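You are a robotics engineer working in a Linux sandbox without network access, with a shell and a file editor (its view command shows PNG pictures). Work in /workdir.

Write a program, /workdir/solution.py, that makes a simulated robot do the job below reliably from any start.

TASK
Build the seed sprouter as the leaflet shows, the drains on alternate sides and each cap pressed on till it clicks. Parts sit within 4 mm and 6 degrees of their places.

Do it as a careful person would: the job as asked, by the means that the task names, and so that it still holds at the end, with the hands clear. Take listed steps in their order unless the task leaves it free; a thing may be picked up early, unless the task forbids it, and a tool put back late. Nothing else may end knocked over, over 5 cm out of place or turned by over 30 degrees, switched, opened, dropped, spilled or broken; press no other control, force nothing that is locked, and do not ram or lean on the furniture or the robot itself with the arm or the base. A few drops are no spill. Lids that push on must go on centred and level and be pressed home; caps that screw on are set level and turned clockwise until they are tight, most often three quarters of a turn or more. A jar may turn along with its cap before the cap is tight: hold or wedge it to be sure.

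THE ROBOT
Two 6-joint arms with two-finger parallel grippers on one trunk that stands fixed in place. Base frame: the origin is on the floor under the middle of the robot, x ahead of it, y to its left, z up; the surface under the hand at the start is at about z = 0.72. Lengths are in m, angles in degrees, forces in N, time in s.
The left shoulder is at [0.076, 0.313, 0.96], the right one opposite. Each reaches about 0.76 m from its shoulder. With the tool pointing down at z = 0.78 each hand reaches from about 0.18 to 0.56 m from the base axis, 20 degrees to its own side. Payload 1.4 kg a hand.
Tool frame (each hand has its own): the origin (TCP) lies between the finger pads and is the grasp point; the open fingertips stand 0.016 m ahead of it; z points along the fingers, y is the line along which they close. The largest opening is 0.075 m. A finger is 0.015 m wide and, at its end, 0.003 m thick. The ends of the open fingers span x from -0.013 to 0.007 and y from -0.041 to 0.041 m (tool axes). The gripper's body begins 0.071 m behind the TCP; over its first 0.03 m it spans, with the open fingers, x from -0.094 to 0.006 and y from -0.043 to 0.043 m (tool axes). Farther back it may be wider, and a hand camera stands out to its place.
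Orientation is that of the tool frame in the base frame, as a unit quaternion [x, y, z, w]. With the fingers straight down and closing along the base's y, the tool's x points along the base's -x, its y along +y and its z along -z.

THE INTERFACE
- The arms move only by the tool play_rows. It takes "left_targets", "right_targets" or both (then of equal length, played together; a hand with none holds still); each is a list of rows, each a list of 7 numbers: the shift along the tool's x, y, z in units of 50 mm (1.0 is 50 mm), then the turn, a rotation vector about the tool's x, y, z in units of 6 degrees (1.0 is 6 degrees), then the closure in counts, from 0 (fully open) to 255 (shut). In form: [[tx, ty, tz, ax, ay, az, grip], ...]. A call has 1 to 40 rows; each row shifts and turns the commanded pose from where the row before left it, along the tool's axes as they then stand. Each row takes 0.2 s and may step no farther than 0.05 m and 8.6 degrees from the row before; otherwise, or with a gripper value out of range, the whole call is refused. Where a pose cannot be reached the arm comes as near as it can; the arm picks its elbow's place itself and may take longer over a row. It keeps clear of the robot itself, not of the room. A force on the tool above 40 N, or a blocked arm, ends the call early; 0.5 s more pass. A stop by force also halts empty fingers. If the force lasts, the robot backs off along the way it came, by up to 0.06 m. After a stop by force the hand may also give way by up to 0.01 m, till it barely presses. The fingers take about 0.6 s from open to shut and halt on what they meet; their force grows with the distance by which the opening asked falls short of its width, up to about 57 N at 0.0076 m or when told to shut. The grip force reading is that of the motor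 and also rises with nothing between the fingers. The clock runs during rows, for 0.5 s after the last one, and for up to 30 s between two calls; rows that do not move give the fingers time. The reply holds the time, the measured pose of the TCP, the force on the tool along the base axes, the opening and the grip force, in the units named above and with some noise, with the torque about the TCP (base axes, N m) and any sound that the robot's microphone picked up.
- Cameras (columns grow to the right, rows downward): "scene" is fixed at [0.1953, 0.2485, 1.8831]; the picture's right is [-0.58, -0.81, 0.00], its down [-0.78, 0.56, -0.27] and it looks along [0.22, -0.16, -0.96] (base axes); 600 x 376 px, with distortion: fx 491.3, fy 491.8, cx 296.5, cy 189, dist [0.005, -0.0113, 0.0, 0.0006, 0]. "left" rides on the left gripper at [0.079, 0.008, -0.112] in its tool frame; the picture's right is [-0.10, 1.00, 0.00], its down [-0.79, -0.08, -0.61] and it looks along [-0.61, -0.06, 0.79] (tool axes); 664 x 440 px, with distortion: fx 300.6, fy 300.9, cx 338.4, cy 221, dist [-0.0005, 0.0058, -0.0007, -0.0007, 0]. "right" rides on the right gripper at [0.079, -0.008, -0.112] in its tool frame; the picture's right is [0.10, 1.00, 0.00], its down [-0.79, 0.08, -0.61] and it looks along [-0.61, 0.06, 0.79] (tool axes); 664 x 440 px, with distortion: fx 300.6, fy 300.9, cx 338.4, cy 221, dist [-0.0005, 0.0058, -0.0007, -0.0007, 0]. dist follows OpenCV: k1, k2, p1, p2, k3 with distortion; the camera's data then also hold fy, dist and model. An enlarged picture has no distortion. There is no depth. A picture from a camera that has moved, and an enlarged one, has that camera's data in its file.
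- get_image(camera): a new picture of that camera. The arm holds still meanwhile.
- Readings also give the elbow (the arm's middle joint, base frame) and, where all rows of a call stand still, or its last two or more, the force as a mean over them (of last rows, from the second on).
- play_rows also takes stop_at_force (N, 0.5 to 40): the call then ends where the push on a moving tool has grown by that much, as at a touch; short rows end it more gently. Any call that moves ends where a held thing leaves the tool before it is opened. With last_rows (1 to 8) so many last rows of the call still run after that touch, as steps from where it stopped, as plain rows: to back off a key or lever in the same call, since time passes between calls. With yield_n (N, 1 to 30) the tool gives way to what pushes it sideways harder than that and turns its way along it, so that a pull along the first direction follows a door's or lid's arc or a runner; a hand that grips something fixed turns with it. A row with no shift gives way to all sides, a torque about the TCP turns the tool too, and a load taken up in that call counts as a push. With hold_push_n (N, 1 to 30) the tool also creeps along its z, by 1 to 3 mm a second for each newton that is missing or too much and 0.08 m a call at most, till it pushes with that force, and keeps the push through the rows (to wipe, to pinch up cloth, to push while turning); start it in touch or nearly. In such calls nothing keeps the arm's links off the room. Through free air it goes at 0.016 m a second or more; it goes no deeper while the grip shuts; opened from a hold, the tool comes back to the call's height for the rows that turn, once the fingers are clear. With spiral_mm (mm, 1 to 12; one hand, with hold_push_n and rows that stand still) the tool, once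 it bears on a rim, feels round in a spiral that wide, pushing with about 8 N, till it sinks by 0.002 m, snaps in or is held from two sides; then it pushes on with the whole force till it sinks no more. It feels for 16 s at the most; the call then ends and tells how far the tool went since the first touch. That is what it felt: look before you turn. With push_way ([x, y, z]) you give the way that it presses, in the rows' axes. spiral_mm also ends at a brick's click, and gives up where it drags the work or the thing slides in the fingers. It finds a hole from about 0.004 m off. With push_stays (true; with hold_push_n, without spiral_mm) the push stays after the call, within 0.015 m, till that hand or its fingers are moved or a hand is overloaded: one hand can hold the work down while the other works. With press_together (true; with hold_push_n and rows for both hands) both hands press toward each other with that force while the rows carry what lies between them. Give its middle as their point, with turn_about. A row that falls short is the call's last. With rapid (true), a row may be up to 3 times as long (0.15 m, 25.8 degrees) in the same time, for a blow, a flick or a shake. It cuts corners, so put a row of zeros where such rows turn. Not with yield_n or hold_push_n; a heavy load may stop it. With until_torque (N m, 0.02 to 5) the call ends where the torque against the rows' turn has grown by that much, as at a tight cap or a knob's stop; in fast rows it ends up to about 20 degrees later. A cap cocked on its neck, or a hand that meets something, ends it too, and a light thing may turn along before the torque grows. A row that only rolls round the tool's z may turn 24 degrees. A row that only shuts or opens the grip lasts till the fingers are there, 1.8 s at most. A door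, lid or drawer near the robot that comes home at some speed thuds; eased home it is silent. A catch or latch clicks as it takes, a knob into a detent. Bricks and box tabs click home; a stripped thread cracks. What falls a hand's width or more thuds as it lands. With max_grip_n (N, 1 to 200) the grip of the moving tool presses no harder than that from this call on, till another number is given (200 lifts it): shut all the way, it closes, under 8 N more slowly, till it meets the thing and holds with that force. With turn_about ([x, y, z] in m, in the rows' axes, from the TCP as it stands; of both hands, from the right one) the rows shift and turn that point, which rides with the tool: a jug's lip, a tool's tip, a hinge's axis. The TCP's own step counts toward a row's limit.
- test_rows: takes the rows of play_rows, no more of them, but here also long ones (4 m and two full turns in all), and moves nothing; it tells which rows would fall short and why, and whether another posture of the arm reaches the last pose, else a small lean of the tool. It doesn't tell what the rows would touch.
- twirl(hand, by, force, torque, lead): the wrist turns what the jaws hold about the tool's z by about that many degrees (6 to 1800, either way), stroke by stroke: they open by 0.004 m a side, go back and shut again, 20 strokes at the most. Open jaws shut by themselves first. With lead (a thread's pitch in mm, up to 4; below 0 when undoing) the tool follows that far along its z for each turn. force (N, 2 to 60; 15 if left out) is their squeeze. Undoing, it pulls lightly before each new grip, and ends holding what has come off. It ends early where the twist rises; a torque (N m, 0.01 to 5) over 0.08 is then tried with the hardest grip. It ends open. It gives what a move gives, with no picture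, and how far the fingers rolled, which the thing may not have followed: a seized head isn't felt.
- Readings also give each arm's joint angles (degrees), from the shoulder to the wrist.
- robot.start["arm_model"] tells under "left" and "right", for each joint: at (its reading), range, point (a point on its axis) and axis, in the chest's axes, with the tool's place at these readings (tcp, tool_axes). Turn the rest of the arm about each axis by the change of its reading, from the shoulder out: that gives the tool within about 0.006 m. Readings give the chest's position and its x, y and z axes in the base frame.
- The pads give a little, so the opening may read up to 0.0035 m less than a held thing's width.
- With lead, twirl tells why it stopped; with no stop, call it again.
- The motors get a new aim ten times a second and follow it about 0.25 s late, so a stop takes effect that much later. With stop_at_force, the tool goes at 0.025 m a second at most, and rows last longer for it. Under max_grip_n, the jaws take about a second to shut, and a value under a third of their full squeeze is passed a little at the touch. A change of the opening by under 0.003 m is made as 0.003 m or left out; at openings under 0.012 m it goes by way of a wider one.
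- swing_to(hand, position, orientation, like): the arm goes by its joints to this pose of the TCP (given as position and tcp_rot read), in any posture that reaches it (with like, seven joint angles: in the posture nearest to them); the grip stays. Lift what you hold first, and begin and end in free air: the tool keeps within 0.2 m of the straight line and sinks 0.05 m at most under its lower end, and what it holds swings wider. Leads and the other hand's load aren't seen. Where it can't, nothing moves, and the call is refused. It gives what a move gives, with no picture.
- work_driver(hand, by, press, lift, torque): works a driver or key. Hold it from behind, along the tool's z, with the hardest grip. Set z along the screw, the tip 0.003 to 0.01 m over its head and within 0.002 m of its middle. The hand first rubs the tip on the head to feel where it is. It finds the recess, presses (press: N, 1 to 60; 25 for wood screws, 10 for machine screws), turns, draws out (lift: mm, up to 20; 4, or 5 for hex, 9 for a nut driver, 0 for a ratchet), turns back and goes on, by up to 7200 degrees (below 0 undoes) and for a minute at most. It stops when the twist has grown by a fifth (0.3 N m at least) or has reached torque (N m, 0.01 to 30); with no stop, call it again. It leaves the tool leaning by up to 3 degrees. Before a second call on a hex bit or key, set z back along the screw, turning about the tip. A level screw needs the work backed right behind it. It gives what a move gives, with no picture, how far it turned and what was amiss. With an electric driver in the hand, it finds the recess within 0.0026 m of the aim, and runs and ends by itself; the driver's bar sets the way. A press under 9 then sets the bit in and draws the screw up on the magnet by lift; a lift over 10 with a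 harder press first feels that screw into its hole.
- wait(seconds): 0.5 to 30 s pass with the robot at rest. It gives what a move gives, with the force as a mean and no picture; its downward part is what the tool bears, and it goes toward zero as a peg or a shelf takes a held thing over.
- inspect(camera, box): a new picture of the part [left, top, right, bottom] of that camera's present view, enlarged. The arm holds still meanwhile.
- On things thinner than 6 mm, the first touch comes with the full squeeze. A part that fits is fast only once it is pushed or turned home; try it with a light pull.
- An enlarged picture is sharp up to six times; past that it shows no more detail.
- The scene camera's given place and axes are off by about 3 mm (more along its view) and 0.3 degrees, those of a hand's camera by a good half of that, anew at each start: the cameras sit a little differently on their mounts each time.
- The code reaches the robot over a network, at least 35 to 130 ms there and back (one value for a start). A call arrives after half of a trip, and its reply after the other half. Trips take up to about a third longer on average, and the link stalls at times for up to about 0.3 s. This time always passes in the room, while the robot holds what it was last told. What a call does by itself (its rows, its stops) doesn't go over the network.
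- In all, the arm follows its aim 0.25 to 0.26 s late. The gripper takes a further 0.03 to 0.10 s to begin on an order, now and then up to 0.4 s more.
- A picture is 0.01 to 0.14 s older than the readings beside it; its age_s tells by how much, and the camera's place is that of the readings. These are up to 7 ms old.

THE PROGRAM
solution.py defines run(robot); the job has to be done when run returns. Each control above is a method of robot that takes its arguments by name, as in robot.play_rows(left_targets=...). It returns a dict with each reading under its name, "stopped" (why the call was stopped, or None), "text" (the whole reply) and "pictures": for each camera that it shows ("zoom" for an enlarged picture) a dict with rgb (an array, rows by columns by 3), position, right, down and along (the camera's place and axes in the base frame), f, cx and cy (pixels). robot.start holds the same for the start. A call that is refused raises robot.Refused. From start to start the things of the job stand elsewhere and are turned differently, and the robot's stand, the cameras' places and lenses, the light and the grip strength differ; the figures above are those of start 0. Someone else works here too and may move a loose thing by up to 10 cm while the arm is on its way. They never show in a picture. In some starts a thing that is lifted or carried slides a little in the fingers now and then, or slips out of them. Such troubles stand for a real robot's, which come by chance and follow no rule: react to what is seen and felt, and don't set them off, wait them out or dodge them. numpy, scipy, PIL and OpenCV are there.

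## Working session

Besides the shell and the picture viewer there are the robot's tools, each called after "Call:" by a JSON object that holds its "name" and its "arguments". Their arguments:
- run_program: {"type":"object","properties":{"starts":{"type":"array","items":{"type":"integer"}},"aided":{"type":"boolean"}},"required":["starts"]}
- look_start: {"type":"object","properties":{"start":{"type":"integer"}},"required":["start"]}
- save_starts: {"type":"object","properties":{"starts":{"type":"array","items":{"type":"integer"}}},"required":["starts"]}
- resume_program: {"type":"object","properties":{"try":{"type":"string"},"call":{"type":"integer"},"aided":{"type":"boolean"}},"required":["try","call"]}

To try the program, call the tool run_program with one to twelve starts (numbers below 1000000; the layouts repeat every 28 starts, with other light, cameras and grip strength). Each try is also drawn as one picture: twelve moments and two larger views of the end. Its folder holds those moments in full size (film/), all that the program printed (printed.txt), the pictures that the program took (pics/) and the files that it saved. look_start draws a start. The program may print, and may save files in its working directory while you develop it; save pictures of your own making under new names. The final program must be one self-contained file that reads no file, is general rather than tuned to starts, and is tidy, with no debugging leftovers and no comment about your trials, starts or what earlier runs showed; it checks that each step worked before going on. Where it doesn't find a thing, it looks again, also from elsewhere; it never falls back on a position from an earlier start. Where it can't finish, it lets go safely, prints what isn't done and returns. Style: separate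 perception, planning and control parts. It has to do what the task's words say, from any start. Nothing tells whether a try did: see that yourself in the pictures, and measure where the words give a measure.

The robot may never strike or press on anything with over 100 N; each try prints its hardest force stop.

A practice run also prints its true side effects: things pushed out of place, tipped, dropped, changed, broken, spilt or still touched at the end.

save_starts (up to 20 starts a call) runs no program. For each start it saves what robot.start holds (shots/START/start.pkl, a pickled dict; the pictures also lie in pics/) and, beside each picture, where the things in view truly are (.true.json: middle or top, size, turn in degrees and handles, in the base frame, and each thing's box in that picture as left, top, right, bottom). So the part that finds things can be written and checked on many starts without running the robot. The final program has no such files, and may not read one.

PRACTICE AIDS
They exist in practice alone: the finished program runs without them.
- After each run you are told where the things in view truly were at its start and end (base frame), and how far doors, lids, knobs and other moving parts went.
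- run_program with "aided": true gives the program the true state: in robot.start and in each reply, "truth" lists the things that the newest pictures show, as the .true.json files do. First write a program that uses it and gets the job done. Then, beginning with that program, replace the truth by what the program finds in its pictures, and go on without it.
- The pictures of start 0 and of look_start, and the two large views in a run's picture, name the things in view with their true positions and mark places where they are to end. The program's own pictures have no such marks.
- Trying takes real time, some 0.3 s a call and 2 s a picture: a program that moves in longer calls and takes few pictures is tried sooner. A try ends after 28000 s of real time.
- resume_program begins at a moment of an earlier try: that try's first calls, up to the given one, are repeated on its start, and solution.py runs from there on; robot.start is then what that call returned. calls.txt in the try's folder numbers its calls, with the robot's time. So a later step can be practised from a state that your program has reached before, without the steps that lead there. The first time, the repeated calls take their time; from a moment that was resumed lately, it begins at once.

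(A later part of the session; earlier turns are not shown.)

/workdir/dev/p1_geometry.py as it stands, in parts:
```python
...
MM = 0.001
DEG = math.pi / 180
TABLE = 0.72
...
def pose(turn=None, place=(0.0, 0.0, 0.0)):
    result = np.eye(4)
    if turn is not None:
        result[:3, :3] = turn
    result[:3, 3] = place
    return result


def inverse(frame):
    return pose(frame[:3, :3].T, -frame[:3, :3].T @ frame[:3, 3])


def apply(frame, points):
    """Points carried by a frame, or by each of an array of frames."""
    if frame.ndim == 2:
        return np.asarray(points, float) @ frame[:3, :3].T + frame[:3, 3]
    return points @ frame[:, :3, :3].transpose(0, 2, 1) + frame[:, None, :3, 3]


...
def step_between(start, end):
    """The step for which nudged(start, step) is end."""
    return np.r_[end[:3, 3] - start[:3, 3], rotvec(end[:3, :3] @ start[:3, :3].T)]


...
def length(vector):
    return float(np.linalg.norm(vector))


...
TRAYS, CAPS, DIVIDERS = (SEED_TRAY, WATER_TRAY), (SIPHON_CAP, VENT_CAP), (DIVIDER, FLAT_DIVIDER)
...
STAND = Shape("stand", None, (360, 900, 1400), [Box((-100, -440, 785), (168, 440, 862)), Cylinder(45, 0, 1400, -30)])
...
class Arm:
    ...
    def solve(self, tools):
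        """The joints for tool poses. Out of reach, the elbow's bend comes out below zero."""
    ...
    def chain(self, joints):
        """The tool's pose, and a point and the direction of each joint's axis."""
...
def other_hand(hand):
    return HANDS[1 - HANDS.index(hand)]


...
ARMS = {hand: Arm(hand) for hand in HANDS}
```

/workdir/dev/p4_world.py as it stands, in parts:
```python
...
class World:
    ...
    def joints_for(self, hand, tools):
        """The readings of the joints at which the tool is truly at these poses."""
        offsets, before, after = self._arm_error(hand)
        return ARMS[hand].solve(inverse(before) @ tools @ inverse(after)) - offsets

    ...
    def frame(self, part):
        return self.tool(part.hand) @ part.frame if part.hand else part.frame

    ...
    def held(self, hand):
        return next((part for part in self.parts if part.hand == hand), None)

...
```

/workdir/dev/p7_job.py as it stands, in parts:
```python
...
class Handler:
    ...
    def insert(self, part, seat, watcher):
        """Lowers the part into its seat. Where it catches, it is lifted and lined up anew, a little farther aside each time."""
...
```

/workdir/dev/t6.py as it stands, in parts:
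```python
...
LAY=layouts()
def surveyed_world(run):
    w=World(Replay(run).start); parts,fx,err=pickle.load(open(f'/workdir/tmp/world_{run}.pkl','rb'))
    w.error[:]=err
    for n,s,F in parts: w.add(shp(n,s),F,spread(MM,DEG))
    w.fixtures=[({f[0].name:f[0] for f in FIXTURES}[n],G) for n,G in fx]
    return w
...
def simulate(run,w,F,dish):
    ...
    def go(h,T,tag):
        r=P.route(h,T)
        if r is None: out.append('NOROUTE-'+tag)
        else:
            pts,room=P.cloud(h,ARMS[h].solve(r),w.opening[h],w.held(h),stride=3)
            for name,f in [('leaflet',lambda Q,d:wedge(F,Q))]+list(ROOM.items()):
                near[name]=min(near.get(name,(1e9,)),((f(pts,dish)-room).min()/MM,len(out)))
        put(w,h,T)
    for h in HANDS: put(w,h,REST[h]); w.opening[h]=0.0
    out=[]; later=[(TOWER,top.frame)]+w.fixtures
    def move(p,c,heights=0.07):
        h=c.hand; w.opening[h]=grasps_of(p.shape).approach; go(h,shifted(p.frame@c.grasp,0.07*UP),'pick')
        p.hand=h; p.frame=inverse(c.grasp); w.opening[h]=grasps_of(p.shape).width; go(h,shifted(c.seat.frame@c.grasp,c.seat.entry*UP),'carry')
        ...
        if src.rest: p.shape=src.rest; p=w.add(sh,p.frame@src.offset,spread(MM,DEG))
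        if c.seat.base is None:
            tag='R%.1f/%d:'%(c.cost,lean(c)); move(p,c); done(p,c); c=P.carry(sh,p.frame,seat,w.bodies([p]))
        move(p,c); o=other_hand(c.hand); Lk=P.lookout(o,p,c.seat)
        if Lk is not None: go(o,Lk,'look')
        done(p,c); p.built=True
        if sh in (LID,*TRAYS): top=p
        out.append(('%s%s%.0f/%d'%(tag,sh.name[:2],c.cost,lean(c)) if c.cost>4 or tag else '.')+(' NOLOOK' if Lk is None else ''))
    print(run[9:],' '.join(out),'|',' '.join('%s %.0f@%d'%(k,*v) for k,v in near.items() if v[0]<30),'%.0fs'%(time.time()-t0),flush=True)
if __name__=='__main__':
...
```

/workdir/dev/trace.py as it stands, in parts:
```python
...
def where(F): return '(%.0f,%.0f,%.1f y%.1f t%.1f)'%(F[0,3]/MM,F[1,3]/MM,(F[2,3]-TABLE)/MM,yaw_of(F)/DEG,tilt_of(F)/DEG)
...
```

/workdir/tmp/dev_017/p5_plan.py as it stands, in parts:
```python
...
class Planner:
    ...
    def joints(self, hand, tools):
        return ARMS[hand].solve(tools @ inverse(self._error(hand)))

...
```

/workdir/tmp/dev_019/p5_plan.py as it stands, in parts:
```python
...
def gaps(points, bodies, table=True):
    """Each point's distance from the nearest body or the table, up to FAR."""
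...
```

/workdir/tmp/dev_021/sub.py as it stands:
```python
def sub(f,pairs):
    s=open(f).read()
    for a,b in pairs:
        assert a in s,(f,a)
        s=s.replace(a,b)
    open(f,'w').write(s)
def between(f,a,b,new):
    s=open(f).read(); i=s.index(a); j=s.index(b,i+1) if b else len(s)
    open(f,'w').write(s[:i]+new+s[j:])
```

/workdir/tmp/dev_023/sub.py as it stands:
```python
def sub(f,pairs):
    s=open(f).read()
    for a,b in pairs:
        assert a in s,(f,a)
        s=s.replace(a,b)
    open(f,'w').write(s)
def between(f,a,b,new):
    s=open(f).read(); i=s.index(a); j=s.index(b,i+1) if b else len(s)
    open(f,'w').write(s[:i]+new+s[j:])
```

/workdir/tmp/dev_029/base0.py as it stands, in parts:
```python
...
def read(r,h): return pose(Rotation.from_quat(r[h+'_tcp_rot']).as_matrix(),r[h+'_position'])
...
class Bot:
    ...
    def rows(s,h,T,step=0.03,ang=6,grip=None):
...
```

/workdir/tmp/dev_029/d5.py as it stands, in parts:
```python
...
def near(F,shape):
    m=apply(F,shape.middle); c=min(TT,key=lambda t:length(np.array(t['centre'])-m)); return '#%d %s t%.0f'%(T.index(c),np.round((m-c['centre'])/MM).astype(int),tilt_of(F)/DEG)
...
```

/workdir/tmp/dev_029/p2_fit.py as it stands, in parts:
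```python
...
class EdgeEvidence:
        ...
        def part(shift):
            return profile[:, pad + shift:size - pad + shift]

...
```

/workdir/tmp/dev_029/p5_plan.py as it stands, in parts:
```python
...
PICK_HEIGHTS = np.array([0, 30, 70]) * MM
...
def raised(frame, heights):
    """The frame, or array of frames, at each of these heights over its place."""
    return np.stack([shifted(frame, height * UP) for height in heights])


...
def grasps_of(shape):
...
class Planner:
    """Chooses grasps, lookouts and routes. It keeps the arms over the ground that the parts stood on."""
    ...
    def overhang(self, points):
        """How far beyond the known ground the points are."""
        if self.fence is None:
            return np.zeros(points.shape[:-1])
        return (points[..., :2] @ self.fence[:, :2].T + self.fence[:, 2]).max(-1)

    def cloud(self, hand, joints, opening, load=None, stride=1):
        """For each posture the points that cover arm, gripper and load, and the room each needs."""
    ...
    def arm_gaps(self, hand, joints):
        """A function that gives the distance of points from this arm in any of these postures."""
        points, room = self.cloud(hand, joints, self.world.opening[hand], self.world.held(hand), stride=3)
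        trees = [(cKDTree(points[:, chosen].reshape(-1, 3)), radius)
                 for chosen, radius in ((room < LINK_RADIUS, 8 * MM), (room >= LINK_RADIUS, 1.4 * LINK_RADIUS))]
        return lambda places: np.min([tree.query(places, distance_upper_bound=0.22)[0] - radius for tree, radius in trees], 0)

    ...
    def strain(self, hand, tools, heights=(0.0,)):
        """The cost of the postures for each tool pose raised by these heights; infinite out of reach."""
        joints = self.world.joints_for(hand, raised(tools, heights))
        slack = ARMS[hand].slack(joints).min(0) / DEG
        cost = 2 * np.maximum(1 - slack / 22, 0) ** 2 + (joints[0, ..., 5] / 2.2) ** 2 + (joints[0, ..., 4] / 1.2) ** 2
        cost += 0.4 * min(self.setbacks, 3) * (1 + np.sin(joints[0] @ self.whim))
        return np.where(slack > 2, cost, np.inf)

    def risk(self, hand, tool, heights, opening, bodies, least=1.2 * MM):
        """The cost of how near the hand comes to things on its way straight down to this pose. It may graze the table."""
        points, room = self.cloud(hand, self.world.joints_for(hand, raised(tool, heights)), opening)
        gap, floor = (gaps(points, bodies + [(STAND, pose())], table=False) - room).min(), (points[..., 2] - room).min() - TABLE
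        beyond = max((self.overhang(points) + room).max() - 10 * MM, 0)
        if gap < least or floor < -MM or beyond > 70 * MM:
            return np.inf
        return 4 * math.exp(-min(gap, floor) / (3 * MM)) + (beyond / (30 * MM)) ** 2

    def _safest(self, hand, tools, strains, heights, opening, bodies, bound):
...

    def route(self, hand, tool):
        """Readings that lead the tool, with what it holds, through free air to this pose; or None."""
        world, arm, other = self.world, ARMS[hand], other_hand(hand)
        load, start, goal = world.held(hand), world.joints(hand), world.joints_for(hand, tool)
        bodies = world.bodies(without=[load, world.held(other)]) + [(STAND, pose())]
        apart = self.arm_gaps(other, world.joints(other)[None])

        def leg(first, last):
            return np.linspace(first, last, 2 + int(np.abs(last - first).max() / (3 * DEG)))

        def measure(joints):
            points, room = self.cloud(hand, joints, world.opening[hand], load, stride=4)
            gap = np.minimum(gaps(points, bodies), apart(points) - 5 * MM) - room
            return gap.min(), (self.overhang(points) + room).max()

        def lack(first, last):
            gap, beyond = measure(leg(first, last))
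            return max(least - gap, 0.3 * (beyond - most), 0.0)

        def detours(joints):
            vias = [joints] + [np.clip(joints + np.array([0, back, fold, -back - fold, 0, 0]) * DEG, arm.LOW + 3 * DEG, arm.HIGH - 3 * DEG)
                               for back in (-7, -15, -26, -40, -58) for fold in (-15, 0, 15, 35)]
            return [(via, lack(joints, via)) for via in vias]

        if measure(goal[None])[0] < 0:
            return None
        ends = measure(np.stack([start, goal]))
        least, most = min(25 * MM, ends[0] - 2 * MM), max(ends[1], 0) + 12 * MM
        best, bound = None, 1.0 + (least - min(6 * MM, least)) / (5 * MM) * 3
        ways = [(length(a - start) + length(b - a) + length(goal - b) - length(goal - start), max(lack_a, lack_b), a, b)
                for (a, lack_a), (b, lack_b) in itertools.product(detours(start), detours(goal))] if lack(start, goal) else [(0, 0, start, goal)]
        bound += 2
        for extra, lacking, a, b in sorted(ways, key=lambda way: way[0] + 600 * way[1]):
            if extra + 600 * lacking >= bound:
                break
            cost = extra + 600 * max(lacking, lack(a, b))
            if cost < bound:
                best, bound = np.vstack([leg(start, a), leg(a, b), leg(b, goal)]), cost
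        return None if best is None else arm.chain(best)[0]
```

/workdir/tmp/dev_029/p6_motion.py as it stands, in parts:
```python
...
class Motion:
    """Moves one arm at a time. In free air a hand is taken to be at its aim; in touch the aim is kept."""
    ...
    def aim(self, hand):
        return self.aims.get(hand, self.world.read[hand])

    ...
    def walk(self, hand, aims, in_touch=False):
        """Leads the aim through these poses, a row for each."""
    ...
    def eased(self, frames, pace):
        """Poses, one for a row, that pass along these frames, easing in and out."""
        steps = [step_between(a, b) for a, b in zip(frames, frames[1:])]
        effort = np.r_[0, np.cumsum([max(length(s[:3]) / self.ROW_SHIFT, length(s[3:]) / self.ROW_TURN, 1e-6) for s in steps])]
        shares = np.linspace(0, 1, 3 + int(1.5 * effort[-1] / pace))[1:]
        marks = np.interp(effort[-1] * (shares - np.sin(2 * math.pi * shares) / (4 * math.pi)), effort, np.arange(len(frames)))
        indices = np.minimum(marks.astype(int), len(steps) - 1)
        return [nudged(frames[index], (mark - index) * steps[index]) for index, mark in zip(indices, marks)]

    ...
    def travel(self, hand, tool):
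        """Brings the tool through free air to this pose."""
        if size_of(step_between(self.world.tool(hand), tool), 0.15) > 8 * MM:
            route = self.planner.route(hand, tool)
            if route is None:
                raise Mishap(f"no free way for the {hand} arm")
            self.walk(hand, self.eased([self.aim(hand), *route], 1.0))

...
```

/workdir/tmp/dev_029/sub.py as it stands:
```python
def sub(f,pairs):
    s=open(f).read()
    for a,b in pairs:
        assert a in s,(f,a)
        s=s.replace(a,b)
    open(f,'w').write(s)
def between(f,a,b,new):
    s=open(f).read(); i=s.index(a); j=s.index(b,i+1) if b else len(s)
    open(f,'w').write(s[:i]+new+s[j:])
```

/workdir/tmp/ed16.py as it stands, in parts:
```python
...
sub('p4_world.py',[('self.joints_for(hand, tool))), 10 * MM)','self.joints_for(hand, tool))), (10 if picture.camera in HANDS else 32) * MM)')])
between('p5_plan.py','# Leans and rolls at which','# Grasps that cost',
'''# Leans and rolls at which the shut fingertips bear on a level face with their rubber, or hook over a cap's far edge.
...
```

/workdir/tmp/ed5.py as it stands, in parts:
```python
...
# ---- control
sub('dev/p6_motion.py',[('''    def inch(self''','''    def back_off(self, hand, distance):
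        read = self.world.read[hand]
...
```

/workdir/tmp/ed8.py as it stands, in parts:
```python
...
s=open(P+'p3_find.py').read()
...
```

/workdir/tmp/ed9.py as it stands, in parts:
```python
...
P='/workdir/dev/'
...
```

```bash
cd /workdir/dev && sed -n 200,531p p1_geometry.py
```

```text
    def add(self, points, tangents, kind):
        self.points = np.vstack([self.points, points * MM])
        self.tangents = np.vstack([self.tangents, tangents])
        self.kinds = np.r_[self.kinds, np.broadcast_to(kind, len(points))]

    def line(self, start, end, count, kind=MAIN):
        start, way = np.array(start, float), np.subtract(end, start)
        share = (np.arange(count)[:, None] + 0.5) / count
        self.add(start + share * way, np.tile(way / length(way), (count, 1)), kind)

    def rectangle(self, half_x, half_y, z, count, kind=MAIN):
        for sign in (-1, 1):
            self.line((sign * half_x, 2 - half_y, z), (sign * half_x, half_y - 2, z), count, kind)
            self.line((2 - half_x, sign * half_y, z), (half_x - 2, sign * half_y, z), count, kind)

    def circle(self, radius, z, count, kind=MAIN, offset=0.0, within=np.inf):
        angle = np.arange(count) * 2 * math.pi / count
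        points = np.c_[offset + radius * np.cos(angle), radius * np.sin(angle), np.full(count, z)]
        keep = np.abs(points[:, :2]).max(1) < within
        self.add(points[keep], np.c_[-np.sin(angle), np.cos(angle), 0 * angle][keep], kind)

    def edges(self, eye):
        """Points, tangents and kinds of the edges, with the round sides' outlines as seen from eye."""
        points, tangents, kinds = [self.points], [self.tangents], [self.kinds]
        for side, count, kind in self.outlines:
            way = eye[:2] - side.axis
            if length(way) > 1.5 * side.radius:
                heights = np.linspace(side.bottom + MM, side.top - MM, count)
                for sign in (-1, 1):
                    angle = math.atan2(way[1], way[0]) + sign * math.acos(side.radius / length(way))
                    foot = side.axis + side.radius * np.array([math.cos(angle), math.sin(angle)])
                    points.append(np.c_[np.tile(foot, (count, 1)), heights])
                    tangents.append(np.tile(UP, (count, 1)))
                    kinds.append(np.full(count, kind))
        return np.vstack(points), np.vstack(tangents), np.concatenate(kinds)

    def hides(self, points, eye, behind=False):
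        """Which points (in the part's frame) the part hides from the eye, or with behind also backs."""
        hidden = np.zeros(len(points), bool)
        for solid in self.solids:
            enter, leave = solid.crossing(points, eye - points)
            hidden |= np.minimum(leave, 1.0) > np.maximum(enter, -10.0 * behind) + 1e-6
        return hidden

    def distance(self, points):
        return np.min([solid.distance(points) for solid in self.solids], axis=0) - self.berth


OUTER, INNER, FOOT, FLOOR, RIM, DRAIN = 65.0, 62.0, 7.0, 11.0, 42.0, 33.0
HOLDER_SLOTS = (-40, 0, 40)


def walls(bottom, top):
    """Four walls that stop short of the rounded corners."""
    half = OUTER - 1.8
    return [box for low, high in ((-OUTER, -INNER), (INNER, OUTER))
            for box in (Box((low, -half, bottom + 0.5), (high, half, top)), Box((-half, low, bottom + 0.5), (half, high, top)))]


def add_rim(shape, bottom, top):
    shape.rectangle(OUTER - 0.1, OUTER - 0.1, top - 0.1, 22)
    shape.rectangle(INNER, INNER, top - 0.1, 22)
    shape.rectangle(OUTER - 0.1, OUTER - 0.1, bottom + 0.5, 12, MINOR)
    for x, y in itertools.product((0.9 - OUTER, OUTER - 0.9), repeat=2):
        shape.line((x, y, bottom + 3), (x, y, top - 3), 5, MINOR)


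def tray_shape(name, colour, ribs):
    solids = walls(FOOT, RIM) + [Box((-INNER, -INNER, FOOT + 0.5), (INNER, INNER, FLOOR)), Cylinder(5, FLOOR, 22, DRAIN)]
    if ribs:
        solids += [Box((-6, 54, FLOOR), (6, INNER, 32)), Box((-6, -INNER, FLOOR), (6, -54, 32))]
    shape = Shape(name, colour, (130, 130, RIM), solids)
    add_rim(shape, FOOT, RIM)
    shape.circle(3.0, 23.5, 12, MINOR, DRAIN)
    for ring in range(11):
        shape.circle(11.7 + 7.31 * ring, FLOOR + 0.5, 24 + 4 * ring, RING, DRAIN, within=58)
    return shape


def dish_shape():
    shape = Shape("drip dish", "white", (130, 130, 46), walls(0, 46) + [Box((-INNER, -INNER, 0.5), (INNER, INNER, 3))], 90)
    add_rim(shape, 0, 46)
    shape.rectangle(INNER, INNER, 3, 8, MINOR)
    return shape


def lid_shape():
    knob, nipple = Cylinder(16, FLOOR, 29.5), Cylinder(7, 30, 39)
    shape = Shape("lid", "white", (130, 130, 40), [Box((-OUTER, -OUTER, FOOT + 0.4), (OUTER, OUTER, FLOOR)), knob, nipple], 90)
    shape.rectangle(OUTER - 0.1, OUTER - 0.1, FLOOR - 0.1, 26)
    shape.rectangle(OUTER - 0.1, OUTER - 0.1, FOOT + 0.4, 16, MINOR)
    shape.circle(16, FLOOR, 32, MINOR)
    shape.circle(16, 29.5, 32, MINOR)
    shape.circle(7, 39, 16, MINOR)
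    shape.outlines = [(knob, 8, MINOR), (nipple, 4, MINOR)]
    return shape


def cap_shape(name, colour, radius, height, bore):
    side = Cylinder(radius, 0, height - 1.5)
    shape = Shape(name, colour, (2 * radius, 2 * radius, height), [side, Cylinder(radius - 1.5, 0, height)], 0)
    shape.circle(radius, 0, 48)
    shape.circle(radius - 1.5, height, 36)
    shape.circle(bore, 0, 24, MINOR)
    shape.outlines = [(side, 12, MAIN)]
    return shape


def divider_shape():
    shape = Shape("divider", "white", (3, 122, 22), [Box((-1.5, -61, 0.3), (1.5, 61, 21.8))], 180)
    for sign in (-1, 1):
        shape.line((sign * 1.5, -59, 21.8), (sign * 1.5, 59, 21.8), 44)
        shape.line((sign * 1.5, -59, 0.3), (sign * 1.5, 59, 0.3), 28, MINOR)
        for z in (0, 22):
            shape.line((-0.6, sign * 61, z), (0.6, sign * 61, z), 3, MINOR)
        for x in (-1.5, 1.5):
            shape.line((x, sign * 61, 2), (x, sign * 61, 20), 8, MINOR)
    return shape


def flat_divider_shape():
    """A divider that lies on its face."""
    shape = Shape("fallen divider", "white", (22, 122, 3), [Box((-11, -61, 0), (11, 61, 3))], 180)
    for sign, (z, kind) in itertools.product((-1, 1), ((3, MAIN), (0, MINOR))):
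        shape.line((sign * 11, -60, z), (sign * 11, 60, z), 30, kind)
        shape.line((-10, sign * 61, z), (10, sign * 61, z), 12, kind)
    return shape


@functools.lru_cache(maxsize=None)
def holder_shape(slots):
    """The wooden holder with dividers standing in these slots."""
    solids = [Box((-58, -45, 0), (58, 45, 8))]
    solids += [Box((x - 6, y - 6, 8), (x + 6, y + 6, 17)) for x in HOLDER_SLOTS for y in (-36, 36)]
    solids += [Box((x - 1.5, -61, 8.3), (x + 1.5, 61, 29.8)) for x in slots]
    shape = Shape("divider holder", "wood", (116, 122, 30), solids, period=180)
    shape.slots = slots
    shape.rectangle(58, 45, 8, 24)
    shape.rectangle(58, 45, 0, 16, MINOR)
    for x in slots:
        shape.add(DIVIDER.points / MM + (x, 0, 8), DIVIDER.tangents, DIVIDER.kinds)
    return shape


def leaflet_shape():
    """The leaflet's sheet, which faces toward -x, with room for the prop behind it."""
    shape = Shape("leaflet", "white", (200, 422, 304), [Box((-100, -211, 0), (100, 211, 304))], berth=8)
    for z, y in ((1, -211), (304, 211)):
        shape.line((-100, -211, z), (-100, 211, z), 30)
        shape.line((-100, y, 0), (-100, y, 304), 24)
    return shape


def crock_shape():
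    side = Cylinder(57.5, 0, 135)
    shape = Shape("crock", "blue", (120, 120, 160), [Cylinder(57, 0, 160), Cylinder(59.5, 150, 160)], 0, berth=8)
    shape.circle(57, 0, 48)
    shape.circle(59.5, 160, 48, MINOR)
    shape.outlines = [(side, 20, MAIN)]
    return shape


def wall_shape():
    """The wall on the left, known by the table's edge before it."""
    shape = Shape("wall", "white", (1200, 200, 900), [Box((-600, -92, 0), (600, 100, 900))], 0)
    shape.line((-300, -100, 0), (300, -100, 0), 80)
    return shape


SEED_TRAY = tray_shape("seed tray", "green", ribs=True)
WATER_TRAY = tray_shape("water tray", "blue", ribs=False)
DISH, LID, DIVIDER, FLAT_DIVIDER = dish_shape(), lid_shape(), divider_shape(), flat_divider_shape()
# A divider's frame in that of the flat one, for either long edge as its top.
ON_EDGE = [pose(rot_y(sign * 90 * DEG), (-sign * 11 * MM, 0, 1.5 * MM)) for sign in (-1, 1)]
SIPHON_CAP, VENT_CAP = cap_shape("siphon cap", "red", 9.5, 20, 5.7), cap_shape("vent cap", "yellow", 14, 16, 7.6)
HOLDERS = [holder_shape(slots) for count in range(4) for slots in itertools.combinations(HOLDER_SLOTS, count)]
TRAYS, CAPS, DIVIDERS = (SEED_TRAY, WATER_TRAY), (SIPHON_CAP, VENT_CAP), (DIVIDER, FLAT_DIVIDER)
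TOWER = Shape("finished sprouter", None, (130, 130, 206), [Box((-OUTER, -OUTER, 0), (OUTER, OUTER, 190)), Cylinder(16, 0, 206)])
STAND = Shape("stand", None, (360, 900, 1400), [Box((-100, -440, 785), (168, 440, 862)), Cylinder(45, 0, 1400, -30)])


def kind_of(shape):
    """The shape by which the kit lists a part."""
    return DIVIDER if shape in DIVIDERS else shape


def gaps(points, bodies, table=True):
    """Each point's distance from the nearest body or the table, up to FAR."""
    flat = points.reshape(-1, 3)
    result, low, high = np.minimum(flat[:, 2] - TABLE + FAR * (not table), FAR), flat.min(0), flat.max(0)
    for shape, frame in bodies:
        corners = apply(frame, shape.corners)
        if np.all(corners.max(0) > low - FAR) and np.all(corners.min(0) < high + FAR):
            local = apply(inverse(frame), flat)
            near = (np.abs(local - shape.middle) < shape.size / 2 + FAR).all(1)
            if near.any():
                result[near] = np.minimum(result[near], shape.distance(local[near]))
    return result.reshape(points.shape[:-1])


# A finger's sections in the tool frame: z, the least and the greatest x, and its thickness (mm).
FINGER = ((16, -4, 6, 3), (0, -13, 6.5, 6), (-30, -33, 7, 17), (-48, -58, 7, 24), (-60, -92, 7, 29), (-71, -94, 7, 29))
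# The gripper's body as boxes (mm) with their frames in the tool frame: slide, motor, stalk and camera.
BODY = (((-94, -48, -101), (8, 48, -66), pose()), ((-76, -32, -200), (-12, 32, -101), pose()),
        ((-12, -20, -136), (80, 20, -107), pose()),
        ((-13, -21, -26), (13, 21, 0), pose(rot_y(-37.6 * DEG), (0.079, 0, -0.112))))
WIDEST = 75 * MM
PADS = np.array([0, 0, 8]) * MM
FINGERTIPS = np.array(list(itertools.product((-4, 6), (-3, 3), (16,)))) * MM


def gripper_hulls(opening):
    """The fingers and the body as corner points of convex pieces in the tool frame."""
    hulls = []
    for sign in (-1, 1):
        for sections in zip(FINGER, FINGER[1:]):
            hulls.append(np.array([(x * MM, sign * (opening / 2 + y * MM), z * MM)
                                   for z, low, high, thick in sections for x in (low, high) for y in (0, thick)]))
    return hulls + [apply(frame, np.array(list(itertools.product(*zip(low, high)))) * MM) for low, high, frame in BODY]


def gripper_body(tool, opening):
    """The gripper as a shape with its frame, so that the other hand can be kept clear of it."""
    frame = pose(rot_y(math.pi), (0, 0, FINGER[0][0] * MM))
    hulls = [apply(inverse(frame), hull) / MM for hull in gripper_hulls(opening)]
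    return Shape("gripper", None, (200, 100, 220), [Box(hull.min(0), hull.max(0)) for hull in hulls]), tool @ frame


def skin(corners, spacing, faces):
    """Points on the edges, or on the faces too, of one of the gripper's pieces."""
    block = corners.reshape(2, 2, 2, 3)
    counts = [2 + int(np.linalg.norm(np.diff(block, axis=axis), axis=-1).max() / spacing) for axis in range(3)]
    shares = np.array(list(itertools.product(*(np.linspace(0, 1, count) for count in counts))))
    shares = shares[(shares % 1 == 0).sum(1) >= (1 if faces else 2)]
    return np.einsum("na,nb,nc,abcd->nd", *(np.c_[1 - share, share] for share in shares.T), block)


@functools.lru_cache(maxsize=None)
def gripper_cloud(opening):
    """Points that cover the gripper in the tool frame, and the room that each needs round it."""
    hulls = gripper_hulls(opening)
    pieces = [(skin(hull, 3.5 * MM if hull[:, 2].min() > -35 * MM else 10 * MM, False), 0.0) for hull in hulls[:-len(BODY)]]
    pieces += [(skin(hull, 18 * MM, True), 3 * MM) for hull in hulls[-len(BODY):]]
    return np.vstack([points for points, _ in pieces]), np.concatenate([np.full(len(points), room) for points, room in pieces])


class Arm:
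    """An arm's kinematics. Its joints: swing, shoulder, elbow and wrist pitch, side tilt, and roll.

    The methods take one pose or posture, or arrays of them.
    """

    SHOULDER, UPPER, FORE, WRIST = 0.02, 0.264, 0.2523, 0.0737
    TOOL = np.array([0.044, 0.0, 0.1666])
    LOW = np.array([-100, -85, 20.5, -74, -88, -118]) * DEG
    HIGH = np.array([100, 115, 158, 101.8, 88, 118]) * DEG
    STIFFNESS = np.array([170.0, 400.0, 380.0, 11.0, 13.0, 13.0])

    def __init__(self, hand):
        self.side = 1 if hand == "left" else -1
        self.base = np.array([0.06, 0.3 * self.side, 0.96])

    def solve(self, tools):
        """The joints for tool poses. Out of reach, the elbow's bend comes out below zero."""
        turn = tools[..., :3, :3]
        wrist = tools[..., :3, 3] - turn @ self.TOOL - self.base
        swing = np.arctan2(wrist[..., 1], wrist[..., 0])
        c, s = np.cos(swing)[..., None], np.sin(swing)[..., None]
        ahead, across = c * turn[..., 0, :] + s * turn[..., 1, :], c * turn[..., 1, :] - s * turn[..., 0, :]
        pitch = np.arctan2(ahead[..., 2], turn[..., 2, 2]) % (2 * math.pi)
        out = np.hypot(wrist[..., 0], wrist[..., 1]) - self.SHOULDER - self.WRIST * np.sin(pitch)
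        up = wrist[..., 2] - self.WRIST * np.cos(pitch)
        cosine = (out ** 2 + up ** 2 - self.UPPER ** 2 - self.FORE ** 2) / (2 * self.UPPER * self.FORE)
        elbow = np.arccos(np.clip(cosine, -1, 1))
        shoulder = np.arctan2(out, up) - np.arctan2(self.FORE * np.sin(elbow), self.UPPER + self.FORE * np.cos(elbow))
        return np.stack([swing, shoulder, elbow - np.maximum(cosine - 1, 0), pitch - shoulder - elbow,
                         -np.arcsin(np.clip(across[..., 2], -1, 1)), np.arctan2(across[..., 0], across[..., 1])], -1)

    def slack(self, joints):
        """How far the joint nearest to its limit is from it."""
        return np.minimum(joints - self.LOW, self.HIGH - joints).min(-1)

    def chain(self, joints):
        """The tool's pose, and a point and the direction of each joint's axis."""
        swing, side, roll = joints[..., 0], joints[..., 4, None], joints[..., 5, None]
        outward = np.stack([np.cos(swing), np.sin(swing), 0 * swing], -1)
        normal = np.cross(UP, outward)
        pitches = np.cumsum(joints[..., 1:4], -1)[..., None]
        links = np.sin(pitches) * outward[..., None, :] + np.cos(pitches) * UP
        points = [self.base + 0 * outward, self.base + self.SHOULDER * outward]
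        for index, size in enumerate((self.UPPER, self.FORE, self.WRIST)):
            points.append(points[-1] + size * links[..., index, :])
        hinge = np.cross(normal, links[..., 2, :])
        along = np.cos(side) * links[..., 2, :] - np.sin(side) * normal
        x = np.cos(roll) * hinge + np.sin(roll) * np.cross(along, hinge)
        tools = np.zeros(joints.shape[:-1] + (4, 4))
        tools[..., :3, :3] = np.stack([x, np.cross(along, x), along], -1)
        tools[..., :3, 3] = points[-1] + tools[..., :3, :3] @ self.TOOL
        tools[..., 3, 3] = 1
        return tools, np.stack(points + points[-1:], -2), np.stack([UP + 0 * outward, normal, normal, normal, hinge, along], -2)

    def jacobian(self, joints):
        """The tool's step for a small turn of each joint."""
        tool, points, axes = self.chain(joints)
        return np.vstack([np.cross(axes, tool[:3, 3] - points).T, axes.T])

    def straining(self, tool, force):
        """The aim that makes the soft joints put this force on what holds the tool at this pose."""
        joints = self.solve(tool)
        return self.chain(joints + force @ self.jacobian(joints)[:3] / self.STIFFNESS)[0]

    def balls(self, joints):
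        """Centres of balls of LINK_RADIUS that cover the links. The forearm sets off from a crook over the elbow."""
        _, points, axes = self.chain(joints)
        shoulder, elbow, knuckle, wrist = (points[..., index, :] for index in range(1, 5))
        crook = elbow + 0.25 * np.cross(knuckle - elbow, axes[..., 2, :])
        centres = [shoulder, (shoulder + 2 * elbow) / 3, elbow] + [crook + share * (knuckle - crook) for share in np.linspace(0, 1, 6)]
        return np.stack(centres + [wrist, wrist - 0.06 * axes[..., 4, :]], -2)


def link_hulls(balls):
    """An arm's links as corner points of convex pieces."""
    ways = 0.8 * LINK_RADIUS * np.vstack([np.eye(3), -np.eye(3)])
    return [np.vstack([a + ways, b + ways]) for a, b in zip(balls, balls[1:])]


def other_hand(hand):
    return HANDS[1 - HANDS.index(hand)]


LINK_RADIUS = 0.045
ARMS = {hand: Arm(hand) for hand in HANDS}
```

```bash
cd /workdir && rm -rf tmp/dev_ed18 && cp -r dev tmp/dev_ed18 && cat > tmp/ed19.py <<'E'
from sub import *
sub('p5_plan.py',[('''        gap, floor = (gaps(points, bodies + [(STAND, pose())], table=False) - room).min(), (points[..., 2] - room).min() - TABLE
        beyond = max((self.overhang(points) + room).max() - 10 * MM, 0)
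        if gap < least or floor < -MM or beyond > 70 * MM:
            return np.inf
        return 4 * math.exp(-min(gap, floor) / (3 * MM)) + (beyond / (30 * MM)) ** 2
''','''        gap, floor = gaps(points, bodies + [(STAND, pose())], table=False) - room, (points[..., 2] - room).min() - TABLE
        beyond = max((self.overhang(points) + room).max() - 10 * MM, 0)
        if gap.min() < least or floor < -MM or beyond > 70 * MM:
            return np.inf
        bulk = gap[:, room > 0].min()
        return 4 * math.exp(-min(gap.min(), floor) / (3 * MM)) + 7 * math.exp(-bulk / (7 * MM)) + (beyond / (30 * MM)) ** 2
''')])
between('p5_plan.py','    def route(self, hand, tool):',None,'''    def route(self, hand, tool):
        """Readings that lead the tool, with what it holds, through free air to this pose, and the gap at each; or None.

        Where an end is tight, the gap should widen with the distance from it.
        """
        world, arm, other = self.world, ARMS[hand], other_hand(hand)
        load, start, goal = world.held(hand), world.joints(hand), world.joints_for(hand, tool)
        bodies = world.bodies(without=[load, world.held(other)]) + [(STAND, pose())]
        apart = self.arm_gaps(other, world.joints(other)[None])

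        def leg(first, last):
            return np.linspace(first, last, 2 + int(np.abs(last - first).max() / (3 * DEG)))

        def measure(joints):
            points, room = self.cloud(hand, joints, world.opening[hand], load, stride=4)
            gap = np.minimum(gaps(points, bodies), apart(points) - 5 * MM) - room
            return points[:, ::20], gap.min(-1), (self.overhang(points) + room).max()

        def lack(first, last):
            points, gap, beyond = measure(leg(first, last))
            remoteness = np.linalg.norm(points[:, None] - end_points, axis=-1).mean(-1)
            wanted = np.minimum((end_gaps - 2 * MM + 0.3 * remoteness).min(-1), 25 * MM)
            if gap.min() < min(end_gaps.min() - 5 * MM, 2 * MM):
                return np.inf
            return max((wanted - gap).max(), 0.3 * (beyond - max(end_overhang, 0) - 12 * MM), 0.0)

        def detours(joints):
            vias = [joints] + [np.clip(joints + np.array([0, back, fold, -back - fold, 0, 0]) * DEG, arm.LOW + 3 * DEG, arm.HIGH - 3 * DEG)
                               for back in (-7, -15, -26, -40, -58) for fold in (-15, 0, 15, 35)]
            return [(via, lack(joints, via)) for via in vias]

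        end_points, end_gaps, end_overhang = measure(np.stack([start, goal]))
        if end_gaps[1] < 0:
            return None
        ways = [(length(a - start) + length(b - a) + length(goal - b) - length(goal - start), max(lack_a, lack_b), a, b)
                for (a, lack_a), (b, lack_b) in itertools.product(detours(start), detours(goal))] if lack(start, goal) else [(0, 0, start, goal)]
        best, bound = None, 12.0
        for extra, lacking, a, b in sorted(ways, key=lambda way: way[0] + 400 * way[1]):
            if extra + 400 * lacking >= bound:
                break
            cost = extra + 400 * max(lacking, lack(a, b))
            if cost < bound:
                best, bound = np.vstack([leg(start, a), leg(a, b), leg(b, goal)]), cost
        return None if best is None else (arm.chain(best)[0], measure(best)[1])
''')
sub('p6_motion.py',[('''        """Poses, one for a row, that pass along these frames, easing in and out."""
        steps = [step_between(a, b) for a, b in zip(frames, frames[1:])]
        effort = np.r_[0, np.cumsum([max(length(s[:3]) / self.ROW_SHIFT, length(s[3:]) / self.ROW_TURN, 1e-6) for s in steps])]
        shares = np.linspace(0, 1, 3 + int(1.5 * effort[-1] / pace))[1:]
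''','''        """Poses, one for a row, that pass along these frames, easing in and out. The pace is one for all steps or one for each."""
        steps = [step_between(a, b) for a, b in zip(frames, frames[1:])]
        sizes = np.array([max(length(step[:3]) / self.ROW_SHIFT, length(step[3:]) / self.ROW_TURN, 1e-6) for step in steps])
        effort = np.r_[0, np.cumsum(sizes / pace)]
        shares = np.linspace(0, 1, 3 + int(1.5 * effort[-1]))[1:]
'''),('''        """Brings the tool through free air to this pose."""''','''        """Brings the tool through free air to this pose, slowly where the way is tight."""'''),
('''            self.walk(hand, self.eased([self.aim(hand), *route], 1.0))''','''            frames, clearances = route
            self.walk(hand, self.eased([self.aim(hand), *frames], np.clip(clearances / (25 * MM), 0.35, 1.0)))''')])
E
cd dev && PYTHONPATH=. python3 ../tmp/ed19.py && grep -n "route\|eased" trace.py s7.py x_*.py t[0-9].py | head -20; sed -n 1,200p trace.py
```

```text
x_drop.py:22:                read = w.read[hand]; aims = M.eased([read, shifted(read, height * UP)], 0.35)
x_drop.py:27:            route = P.route(hand, shifted(carry.seat.frame, (carry.seat.entry + rng.uniform(0, 0.07)) * UP) @ inverse(part.frame))
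x_drop.py:28:            aims = M.eased([M.aim(hand), *route], 1.0)
x_rec.py:11:            route = P.route(hand, shifted(seat.frame, seat.entry * UP) @ inverse(part.frame))
x_rec.py:12:            if route is not None and size_of(step_between(w.read[hand], route[-1])) > 0.05:
x_rec.py:13:                aims = M.eased([M.aim(hand), *route], 1.0); k = int(len(aims) * rng.uniform(0.25, 0.75))
t4.py:25:        T=shifted(p.frame@c.grasp,0.07*UP); r1=P.route(h,T); put(w,h,T)
t4.py:27:        T=shifted(c.seat.frame@c.grasp,c.seat.entry*UP); r3=P.route(h,T); put(w,h,T)
t4.py:29:        if L is not None: r2=P.route(o,L); put(w,o,L)
t4.py:32:        r4=P.route(o,REST[o]); put(w,o,REST[o]); w.opening[h]=0; r5=P.route(h,REST[h]); put(w,h,REST[h])
t5.py:41:                T,src,c=m; r1=P.route(h,T); put(w,h,T); o=c.hand; w.opening[o]=0.018; U=w.frame(p)@src.offset
t5.py:42:                r2=P.route(o,shifted(U@c.grasp,0.07*UP))
t6.py:15:        r=P.route(h,T)


# ---- dev tracing ----
import pickle, time, traceback, os
_T=open('trace.txt','w'); _S={'n':0,'t':0.0,'truth':{},'job':None}
def log(*a): print('%4d %6.1f'%(_S['n'],_S['t']),*a,file=_T,flush=True)
def fmt(step): return '[%s|%s]'%(' '.join('%.1f'%x for x in step[:3]/MM),' '.join('%.1f'%x for x in step[3:]/DEG))
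def where(F): return '(%.0f,%.0f,%.1f y%.1f t%.1f)'%(F[0,3]/MM,F[1,3]/MM,(F[2,3]-TABLE)/MM,yaw_of(F)/DEG,tilt_of(F)/DEG)
class _Spy:
    def __init__(s,r): s._r=r; s.start=r.start; s.Refused=r.Refused
    def __getattr__(s,name):
        f=getattr(s._r,name)
        def g(**k):
            r=f(**k); _S['n']+=1; _S['t']=r.get('time_s',_S['t'])
            if 'truth' in r: _S['truth']=r['truth']
            if name=='play_rows':
                _S.setdefault('plays',[]).append((_S['n'],k,{a:b for a,b in r.items() if a not in ('pictures','text','truth')}))
                h='left' if 'left_targets' in k else 'right'; rows=np.array(k[h+'_targets']); o={a:b for a,b in k.items() if not a.endswith('_targets')}
                log('   play',h[0],len(rows),'d=%.1f'%(np.linalg.norm(rows[:,:3].sum(0))*50),'g%d'%rows[-1,6],'(%.1f %.1f %.1f)'%tuple((np.array(r[h+'_position'])-TABLE*UP)/MM),'F',r[h+'_force'],'o=%.1f'%(r[h+'_opening']/MM),o or '',r['stopped'] or '')
                extra=[l for l in r['text'].split('\n') if not l.startswith(('left_','right_','chest','time_s')) and 'joints allow' not in l]
                if any(extra): log('   TEXT',' / '.join(extra)[:600])
            return r
        return g
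_fit0=fit_edges
def fit_edges(picture,shape,guess,doubt,others=()):
    f=_fit0(picture,shape,guess,doubt,others)
    log('     fit',picture.camera[0],'x%.1f'%(picture.focal[0]/(491 if picture.camera=='scene' else 300)),shape.name,'n%d m%.2f %.2f r%.2f s%.2f'%(f.seen,f.main,f.minor,f.rings,f.score),fmt(step_between(guess,f.frame)),'sd',fmt(np.sqrt(np.diag(doubt))))
    _S.setdefault('fits',[]).append((_S['n'],picture.camera,picture.pose.copy(),np.packbits(picture.hidden),shape.name,getattr(shape,'slots',None),guess.copy(),doubt.copy(),f.frame.copy(),[(o.name,getattr(o,'slots',None),F.copy()) for o,F in others],bool(picture.lens.any())))
    return f
def _safe(f,*a,**k):
    try: log(f(*a,**k))
    except Exception as e: log('TRACE ERROR',repr(e))
def _wrap(cls,name,before=None,after=None):
    if not hasattr(cls,name): return
    f=getattr(cls,name)
    def g(self,*a,**k):
        if before: _safe(before,self,*a,**k)
        r=f(self,*a,**k)
        if after: _safe(after,self,r,*a,**k)
        return r
    setattr(cls,name,g)
def _true(part):
    T=_S['truth']; T=T.get('things',T) if isinstance(T,dict) else T
    if isinstance(T,dict): T=sum(T.values(),[])
    T=[t for t in T if part.shape.name.split()[-1]==t['name'].split()[-1]]
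    if not T: return ''
    m=apply(part.frame,part.shape.middle); t=min(T,key=lambda t:length(m-t['centre']))
    return 'err %s true t%s'%(np.round((m-t['centre'])/MM).astype(int),t.get('tilt'))
def _rel(j,part,seat): return fmt(j.miss(part,seat))
_wrap(World,'add',after=lambda w,r,*a,**k:'ADD %s %s %s'%(r.shape.name,where(r.frame),_true(r)))
_wrap(Handler,'take',before=lambda j,s,c:'TAKE %s %s %s lean %.0f cost %.1f %s'%(s.shape.name,where(j.world.frame(s.part)@s.offset),c.hand,math.acos(-c.grasp[2,2])/DEG,c.cost,'' if c.seat.base else 'RELAY'),
      after=lambda j,r,s,c:' held off plan %s'%fmt(step_between(inverse(c.grasp),r.frame)))
_wrap(Planner,'meeting',after=lambda P,r,p,s:'MEETING none' if r is None else 'MEETING giver %s %s taker cost %.1f'%(where(r[0]),np.round(P.world.joints_for(p.hand,r[0])/DEG),r[2].cost))
_wrap(Job,'make_room',before=lambda j,p,r:'MAKE ROOM %s %.2f'%(np.round(p,2),r))
_wrap(World,'vagueness',after=lambda w,r,c,p:'  vague %s %.1f'%(p.shape.name,r/MM))
_wrap(Scout,'forget',before=lambda S,p:'FORGET %s %s'%(p.shape.name,where(S.world.frame(p))))
_wrap(Handler,'set_down',before=lambda j,p,s:'SET DOWN %s %s'%(p.shape.name,where(s.frame)))
_wrap(Handler,'drag',before=lambda j,p,c:'DRAG %s %s %s lean %.0f cost %.1f to %s'%(p.shape.name,where(p.frame),c.hand,math.acos(-c.grasp[2,2])/DEG,c.cost,where(c.seat.frame)))
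_wrap(Handler,'install',before=lambda j,p,s:'INSTALL %s on %s'%(p.shape.name,where(s.base.frame)),after=lambda j,r,p,s:'DONE %s rel %s at %s'%(p.shape.name,_rel(j,p,s),where(p.frame)))
_wrap(Handler,'bring',before=lambda j,p,s,h,*a,**k:'  bring to %.1f from %s'%(h/MM,_rel(j,p,s)))
_wrap(Handler,'lower',before=lambda j,p,s,*a:'  LOWER from %s in hand %s'%(_rel(j,p,s),where(p.frame)),after=lambda j,r,p,s,*a:'  lowered %s lag %.1f'%(_rel(j,p,s),j.motion.lag(p.hand)/MM))
_wrap(Handler,'press',after=lambda j,r,h:'  PRESSED clicked %s'%(j.motion.clicked))
_wrap(Handler,'let_go',before=lambda j,p,s,*a,**k:'  let go at %s'%_rel(j,p,s))
_wrap(Motion,'push',after=lambda m,r,h,R,f:'  pushed %.1f F %s drift %s'%(f,m.world.force[h],fmt(step_between(R[-1],m.world.read[h]))))
_wrap(World,'loosen',before=lambda w,p,d,*a:'     loosen %s %.1f'%(p.shape.name,math.sqrt(np.diag(d)[:3].max())/MM))
_wrap(Scout,'survey',after=lambda j,r:'SURVEY missing %s errors %s\n'%([s.name for s in j.missing],[np.round(j.world.error[j.world.arm_states[h][:6]]/DEG,1) for h in HANDS])+'\n'.join('      %s %s'%(p.shape.name,where(p.frame)) for p in j.world.parts)+''.join('\n      fixture %s %s'%(s.name,where(F)) for s,F in j.world.fixtures))
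_wrap(Planner,'lookout',after=lambda P,r,h,p,s:'  lookout none' if r is None else '  lookout %s'%np.round(((r@P.world.mount(h))[:3,3]-s.frame[:3,3])/MM))
def _toff(j,b):
    T=_S['truth']; T=T.get('things',T) if isinstance(T,dict) else T
    if isinstance(T,dict): T=sum(T.values(),[])
    for t in T:
        if t['name']=='white drip dish': _S['dish']=t
    return 'base %s dish %s'%(_true(b),_true(j.world.dish()))
_wrap(Job,'tick_off',before=lambda j,p:'  tick %s'%p.shape.name)
_off=lambda j,b:np.round((b.frame-[q for q in j.world.parts if q.shape is DISH][0].frame)[:2,3]/MM,1)
_wrap(Handler,'plumb',before=lambda j,h,b,w:'  plumb from %s'%_off(j,b),after=lambda j,r,h,b,w:'  PLUMB %s %s'%(_off(j,b),_toff(j,b)))
_wrap(Motion,'inch',before=lambda m,h,s:'   inch %s lag %.1f'%(np.round(s/MM,1),m.lag(h)/MM))
_wrap(Job,'run',after=lambda j,r:'END stack '+' '.join('%s(%.1f,%.1f)'%(p.shape.name[:4],*((p.frame-[q for q in j.world.parts if q.shape is DISH][0].frame)[:2,3]/MM)) for p in j.stack))
_mi=Mishap.__init__
def _mish(self,*a): _mi(self,*a); log('MISHAP',*a)
Mishap.__init__=_mish
_run0=run
def run(robot):
    t0=time.process_time()
    try: _run0(_Spy(robot))
    except BaseException: log(traceback.format_exc()); raise
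    finally:
        import zlib
        open('plays.bin','wb').write(zlib.compress(pickle.dumps((_S.get('plays',[]),{a:b for a,b in robot.start.items() if a not in ('pictures','text','truth')}))))
        open('fits.bin','wb').write(zlib.compress(pickle.dumps(_S.get('fits',[])))); log('END cpu %.0f'%(time.process_time()-t0))
```

```bash
cd /workdir/dev && python3 - <<'E'
from sub import *
sub('t6.py',[('''        if r is None: out.append('NOROUTE-'+tag)
        else:
''','''        if r is None: out.append('NOROUTE-'+tag)
        else:
            M=Motion(None,w,P); pace=1.0
            if isinstance(r,tuple): r,g=r; pace=np.clip(g/0.025,0.35,1)
            rows[0]+=len(M.eased([w.read[h],*r],pace))
            pts,room=P.cloud(h,ARMS[h].solve(r),w.opening[h],w.held(h),stride=2)
            g=(gaps(pts,[(p.shape,p.frame) for p in w.parts if not p.hand],table=False)-room).min(1); d=np.minimum(np.linalg.norm(pts-pts[0],axis=-1).mean(1),np.linalg.norm(pts-pts[-1],axis=-1).mean(1))
            near['end']=min(near.get('end',(1e9,)),(g[-1]/MM,len(out)))
            if (d>0.03).any(): near['mid']=min(near.get('mid',(1e9,)),(g[d>0.03].min()/MM,len(out)))
'''),("near={}","near={}; rows=[0]"),("'%.0fs'%(time.time()-t0)","'rows %d %.0fs'%(rows[0],time.time()-t0)")])
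sub('x_rec.py',[("            if route is not None and","            route = route and route[0]\n            if route is not None and")])
E
ls ../tmp/world_*.pkl | sed 's/.*world_//; s/.pkl//' | tr '\n' ' '; export OMP_NUM_THREADS=1 OPENBLAS_NUM_THREADS=1
R="030_start70 023_start18 022_start56 030_start92 023_start24 022_start61"
(python3 t6.py $R > ../tmp/t6_new.txt 2>&1 &) ; SRC=/workdir/tmp/dev_ed18 python3 t6.py $R > ../tmp/t6_old.txt 2>&1; sleep 45; cat ../tmp/t6_old.txt; echo; cat ../tmp/t6_new.txt
```

```text
022_start56 022_start57 022_start58 022_start59 022_start60 022_start61 022_start62 022_start63 022_start64 022_start65 022_start66 022_start67 023_start14 023_start15 023_start16 023_start17 023_start18 023_start19 023_start20 023_start21 023_start22 023_start23 023_start24 023_start25 029_start71 029_start80 030_start68 030_start70 030_start72 030_start73 030_start74 030_start75 030_start77 030_start79 030_start88 030_start89 030_start92 030_start93 70 . . . . . . . . si4/38 R5.0/0:wa1/20 si6/52 . . | end 4@12 mid 4@12 rows 995 41s
18 . . . . . . . . . wa5/20 . . . | end 5@11 mid 6@11 rows 955 37s
56 . . . . . . . . . R5.1/0:wa1/20 . . . | end 9@10 mid 9@10 rows 1029 40s
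92 [rescue sip 11.5/55] . . . . . . . . . . si4/30 . . | end 29@13 mid 26@12 rows 964 30s
24 [drag sip 5.9/66] . . . . . . . . . . si6/52 . . | end 29@13 mid 26@10 wall 20@7 rows 960 25s
61 [drag lid 2.6/38] . . . . . . . . si4/45 R4.8/0:wa1/10 si5/49 . . | end 15@13 mid 14@13 rows 1074 34s

70 . . . . . . . . si5/38 R5.6/10:wa2/20 si6/52 . ve5/38 | end 15@8 mid 25@3 rows 997 53s
18 . . . . . . . . . R5.9/0:wa2/20 . . . | end 24@11 mid 23@11 rows 1000 49s
56 . . . . . . . . . R5.4/0:wa2/20 si5/30 . . | end 21@10 mid 19@10 rows 1034 48s
92 [rescue sip 11.9/55] . . . . . . . . . . si4/30 . . | end 29@13 mid 26@12 rows 987 32s
24 [drag sip 6.4/66] . . . . . . . . . . si9/55 . . | end 29@13 mid 25@12 wall 20@7 rows 973 27s
61 [drag lid 2.6/38] . . . . . . . . si4/45 R5.3/0:wa2/20 si5/49 . ve4/30 | end 24@13 mid 25@4 rows 1079 38s
```

```bash
cd /workdir/dev && export OMP_NUM_THREADS=1 OPENBLAS_NUM_THREADS=1
cat > /tmp/x.py <<'E'
import sys; sys.path.insert(0,'/workdir/dev')
import t6
from t6 import *
f0=Planner.fetch
def fetch(P,sh,seat):
    s,c=f0(P,sh,seat)
    if c and sh in CAPS and c.cost>4:
        g=grasps_of(sh); B=P.world.bodies([s.part])
        for T,H,o in ((s.part.frame@c.grasp,PICK_HEIGHTS,g.approach),(c.seat.frame@c.grasp,c.seat.heights,g.release)):
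            pts,room=P.cloud(c.hand,P.world.joints_for(c.hand,raised(T,H)),o); G=gaps(pts,B,table=False)-room
            i=np.unravel_index(np.where(room>0,G,1).argmin(),G.shape)
            print('  ',sh.name,'cost %.1f lean %.0f'%(c.cost,math.acos(-c.grasp[2,2])/DEG),'gap %.1f bulk %.1f'%(G.min()/MM,G[i]/MM),np.round(apply(inverse(raised(T,H)[i[0]]),pts[i])/MM),'strain %.1f'%P.strain(c.hand,T,H),'floor %.1f'%(((pts[...,2]-room).min()-TABLE)/MM))
    return s,c
Planner.fetch=fetch
for run in sys.argv[1:]: simulate(run,surveyed_world(run),*LAY[int(run.split('start')[1])%28])
E
(python3 /tmp/x.py 023_start24 030_start70 > /tmp/a.txt 2>&1 &); SRC=/workdir/tmp/dev_ed18 python3 /tmp/x.py 023_start24 030_start70; sleep 15; cat /tmp/a.txt
```

```text
   siphon cap cost 6.3 lean 52 gap 4.2 bulk 4.2 [ 105.   21. -125.] strain 0.9 floor 5.3
   siphon cap cost 6.3 lean 52 gap 5.3 bulk 20.3 [  8.  16. -66.] strain 0.3 floor 160.3
24 [drag sip 5.9/66] . . . . . . . . . . si6/52 . . | end 29@13 mid 26@10 wall 20@7 rows 960 25s
   siphon cap cost 4.1 lean 38 gap 14.7 bulk 14.7 [  8. -48. -84.] strain 0.7 floor 5.0
   siphon cap cost 4.1 lean 38 gap 4.8 bulk 34.4 [  8. -32. -66.] strain 0.0 floor 125.0
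   siphon cap cost 5.7 lean 52 gap 9.8 bulk 24.9 [-94. -48. -66.] strain 0.6 floor 5.3
   siphon cap cost 5.7 lean 52 gap 5.3 bulk 20.3 [  8.  16. -66.] strain 0.3 floor 160.3
70 . . . . . . . . si4/38 R5.0/0:wa1/20 si6/52 . . | end 4@12 mid 4@12 rows 995 37s
   siphon cap cost 9.1 lean 55 gap 29.8 bulk 29.8 [  97.   21. -114.] strain 1.6 floor 1.9
   siphon cap cost 9.1 lean 55 gap 5.5 bulk 16.9 [  8.  -0. -66.] strain 0.3 floor 156.9
24 [drag sip 6.4/66] . . . . . . . . . . si9/55 . . | end 29@13 mid 25@12 wall 20@7 rows 973 28s
   siphon cap cost 5.0 lean 38 gap 14.7 bulk 14.7 [  8. -48. -84.] strain 0.7 floor 5.0
   siphon cap cost 5.0 lean 38 gap 4.8 bulk 34.4 [  8. -32. -66.] strain 0.0 floor 125.0
   siphon cap cost 6.2 lean 52 gap 14.6 bulk 35.0 [ 229.  -72. -650.] strain 0.5 floor 5.3
   siphon cap cost 6.2 lean 52 gap 5.3 bulk 20.3 [  8.  16. -66.] strain 0.3 floor 160.3
   vent cap cost 4.6 lean 38 gap 23.8 bulk 24.2 [-94.  48. -66.] strain 0.2 floor 3.0
   vent cap cost 4.6 lean 38 gap 4.0 bulk 35.0 [ 337.  -35. -277.] strain 0.0 floor 194.4
70 . . . . . . . . si5/38 R5.6/10:wa2/20 si6/52 . ve5/38 | end 15@8 mid 25@3 rows 997 47s
```

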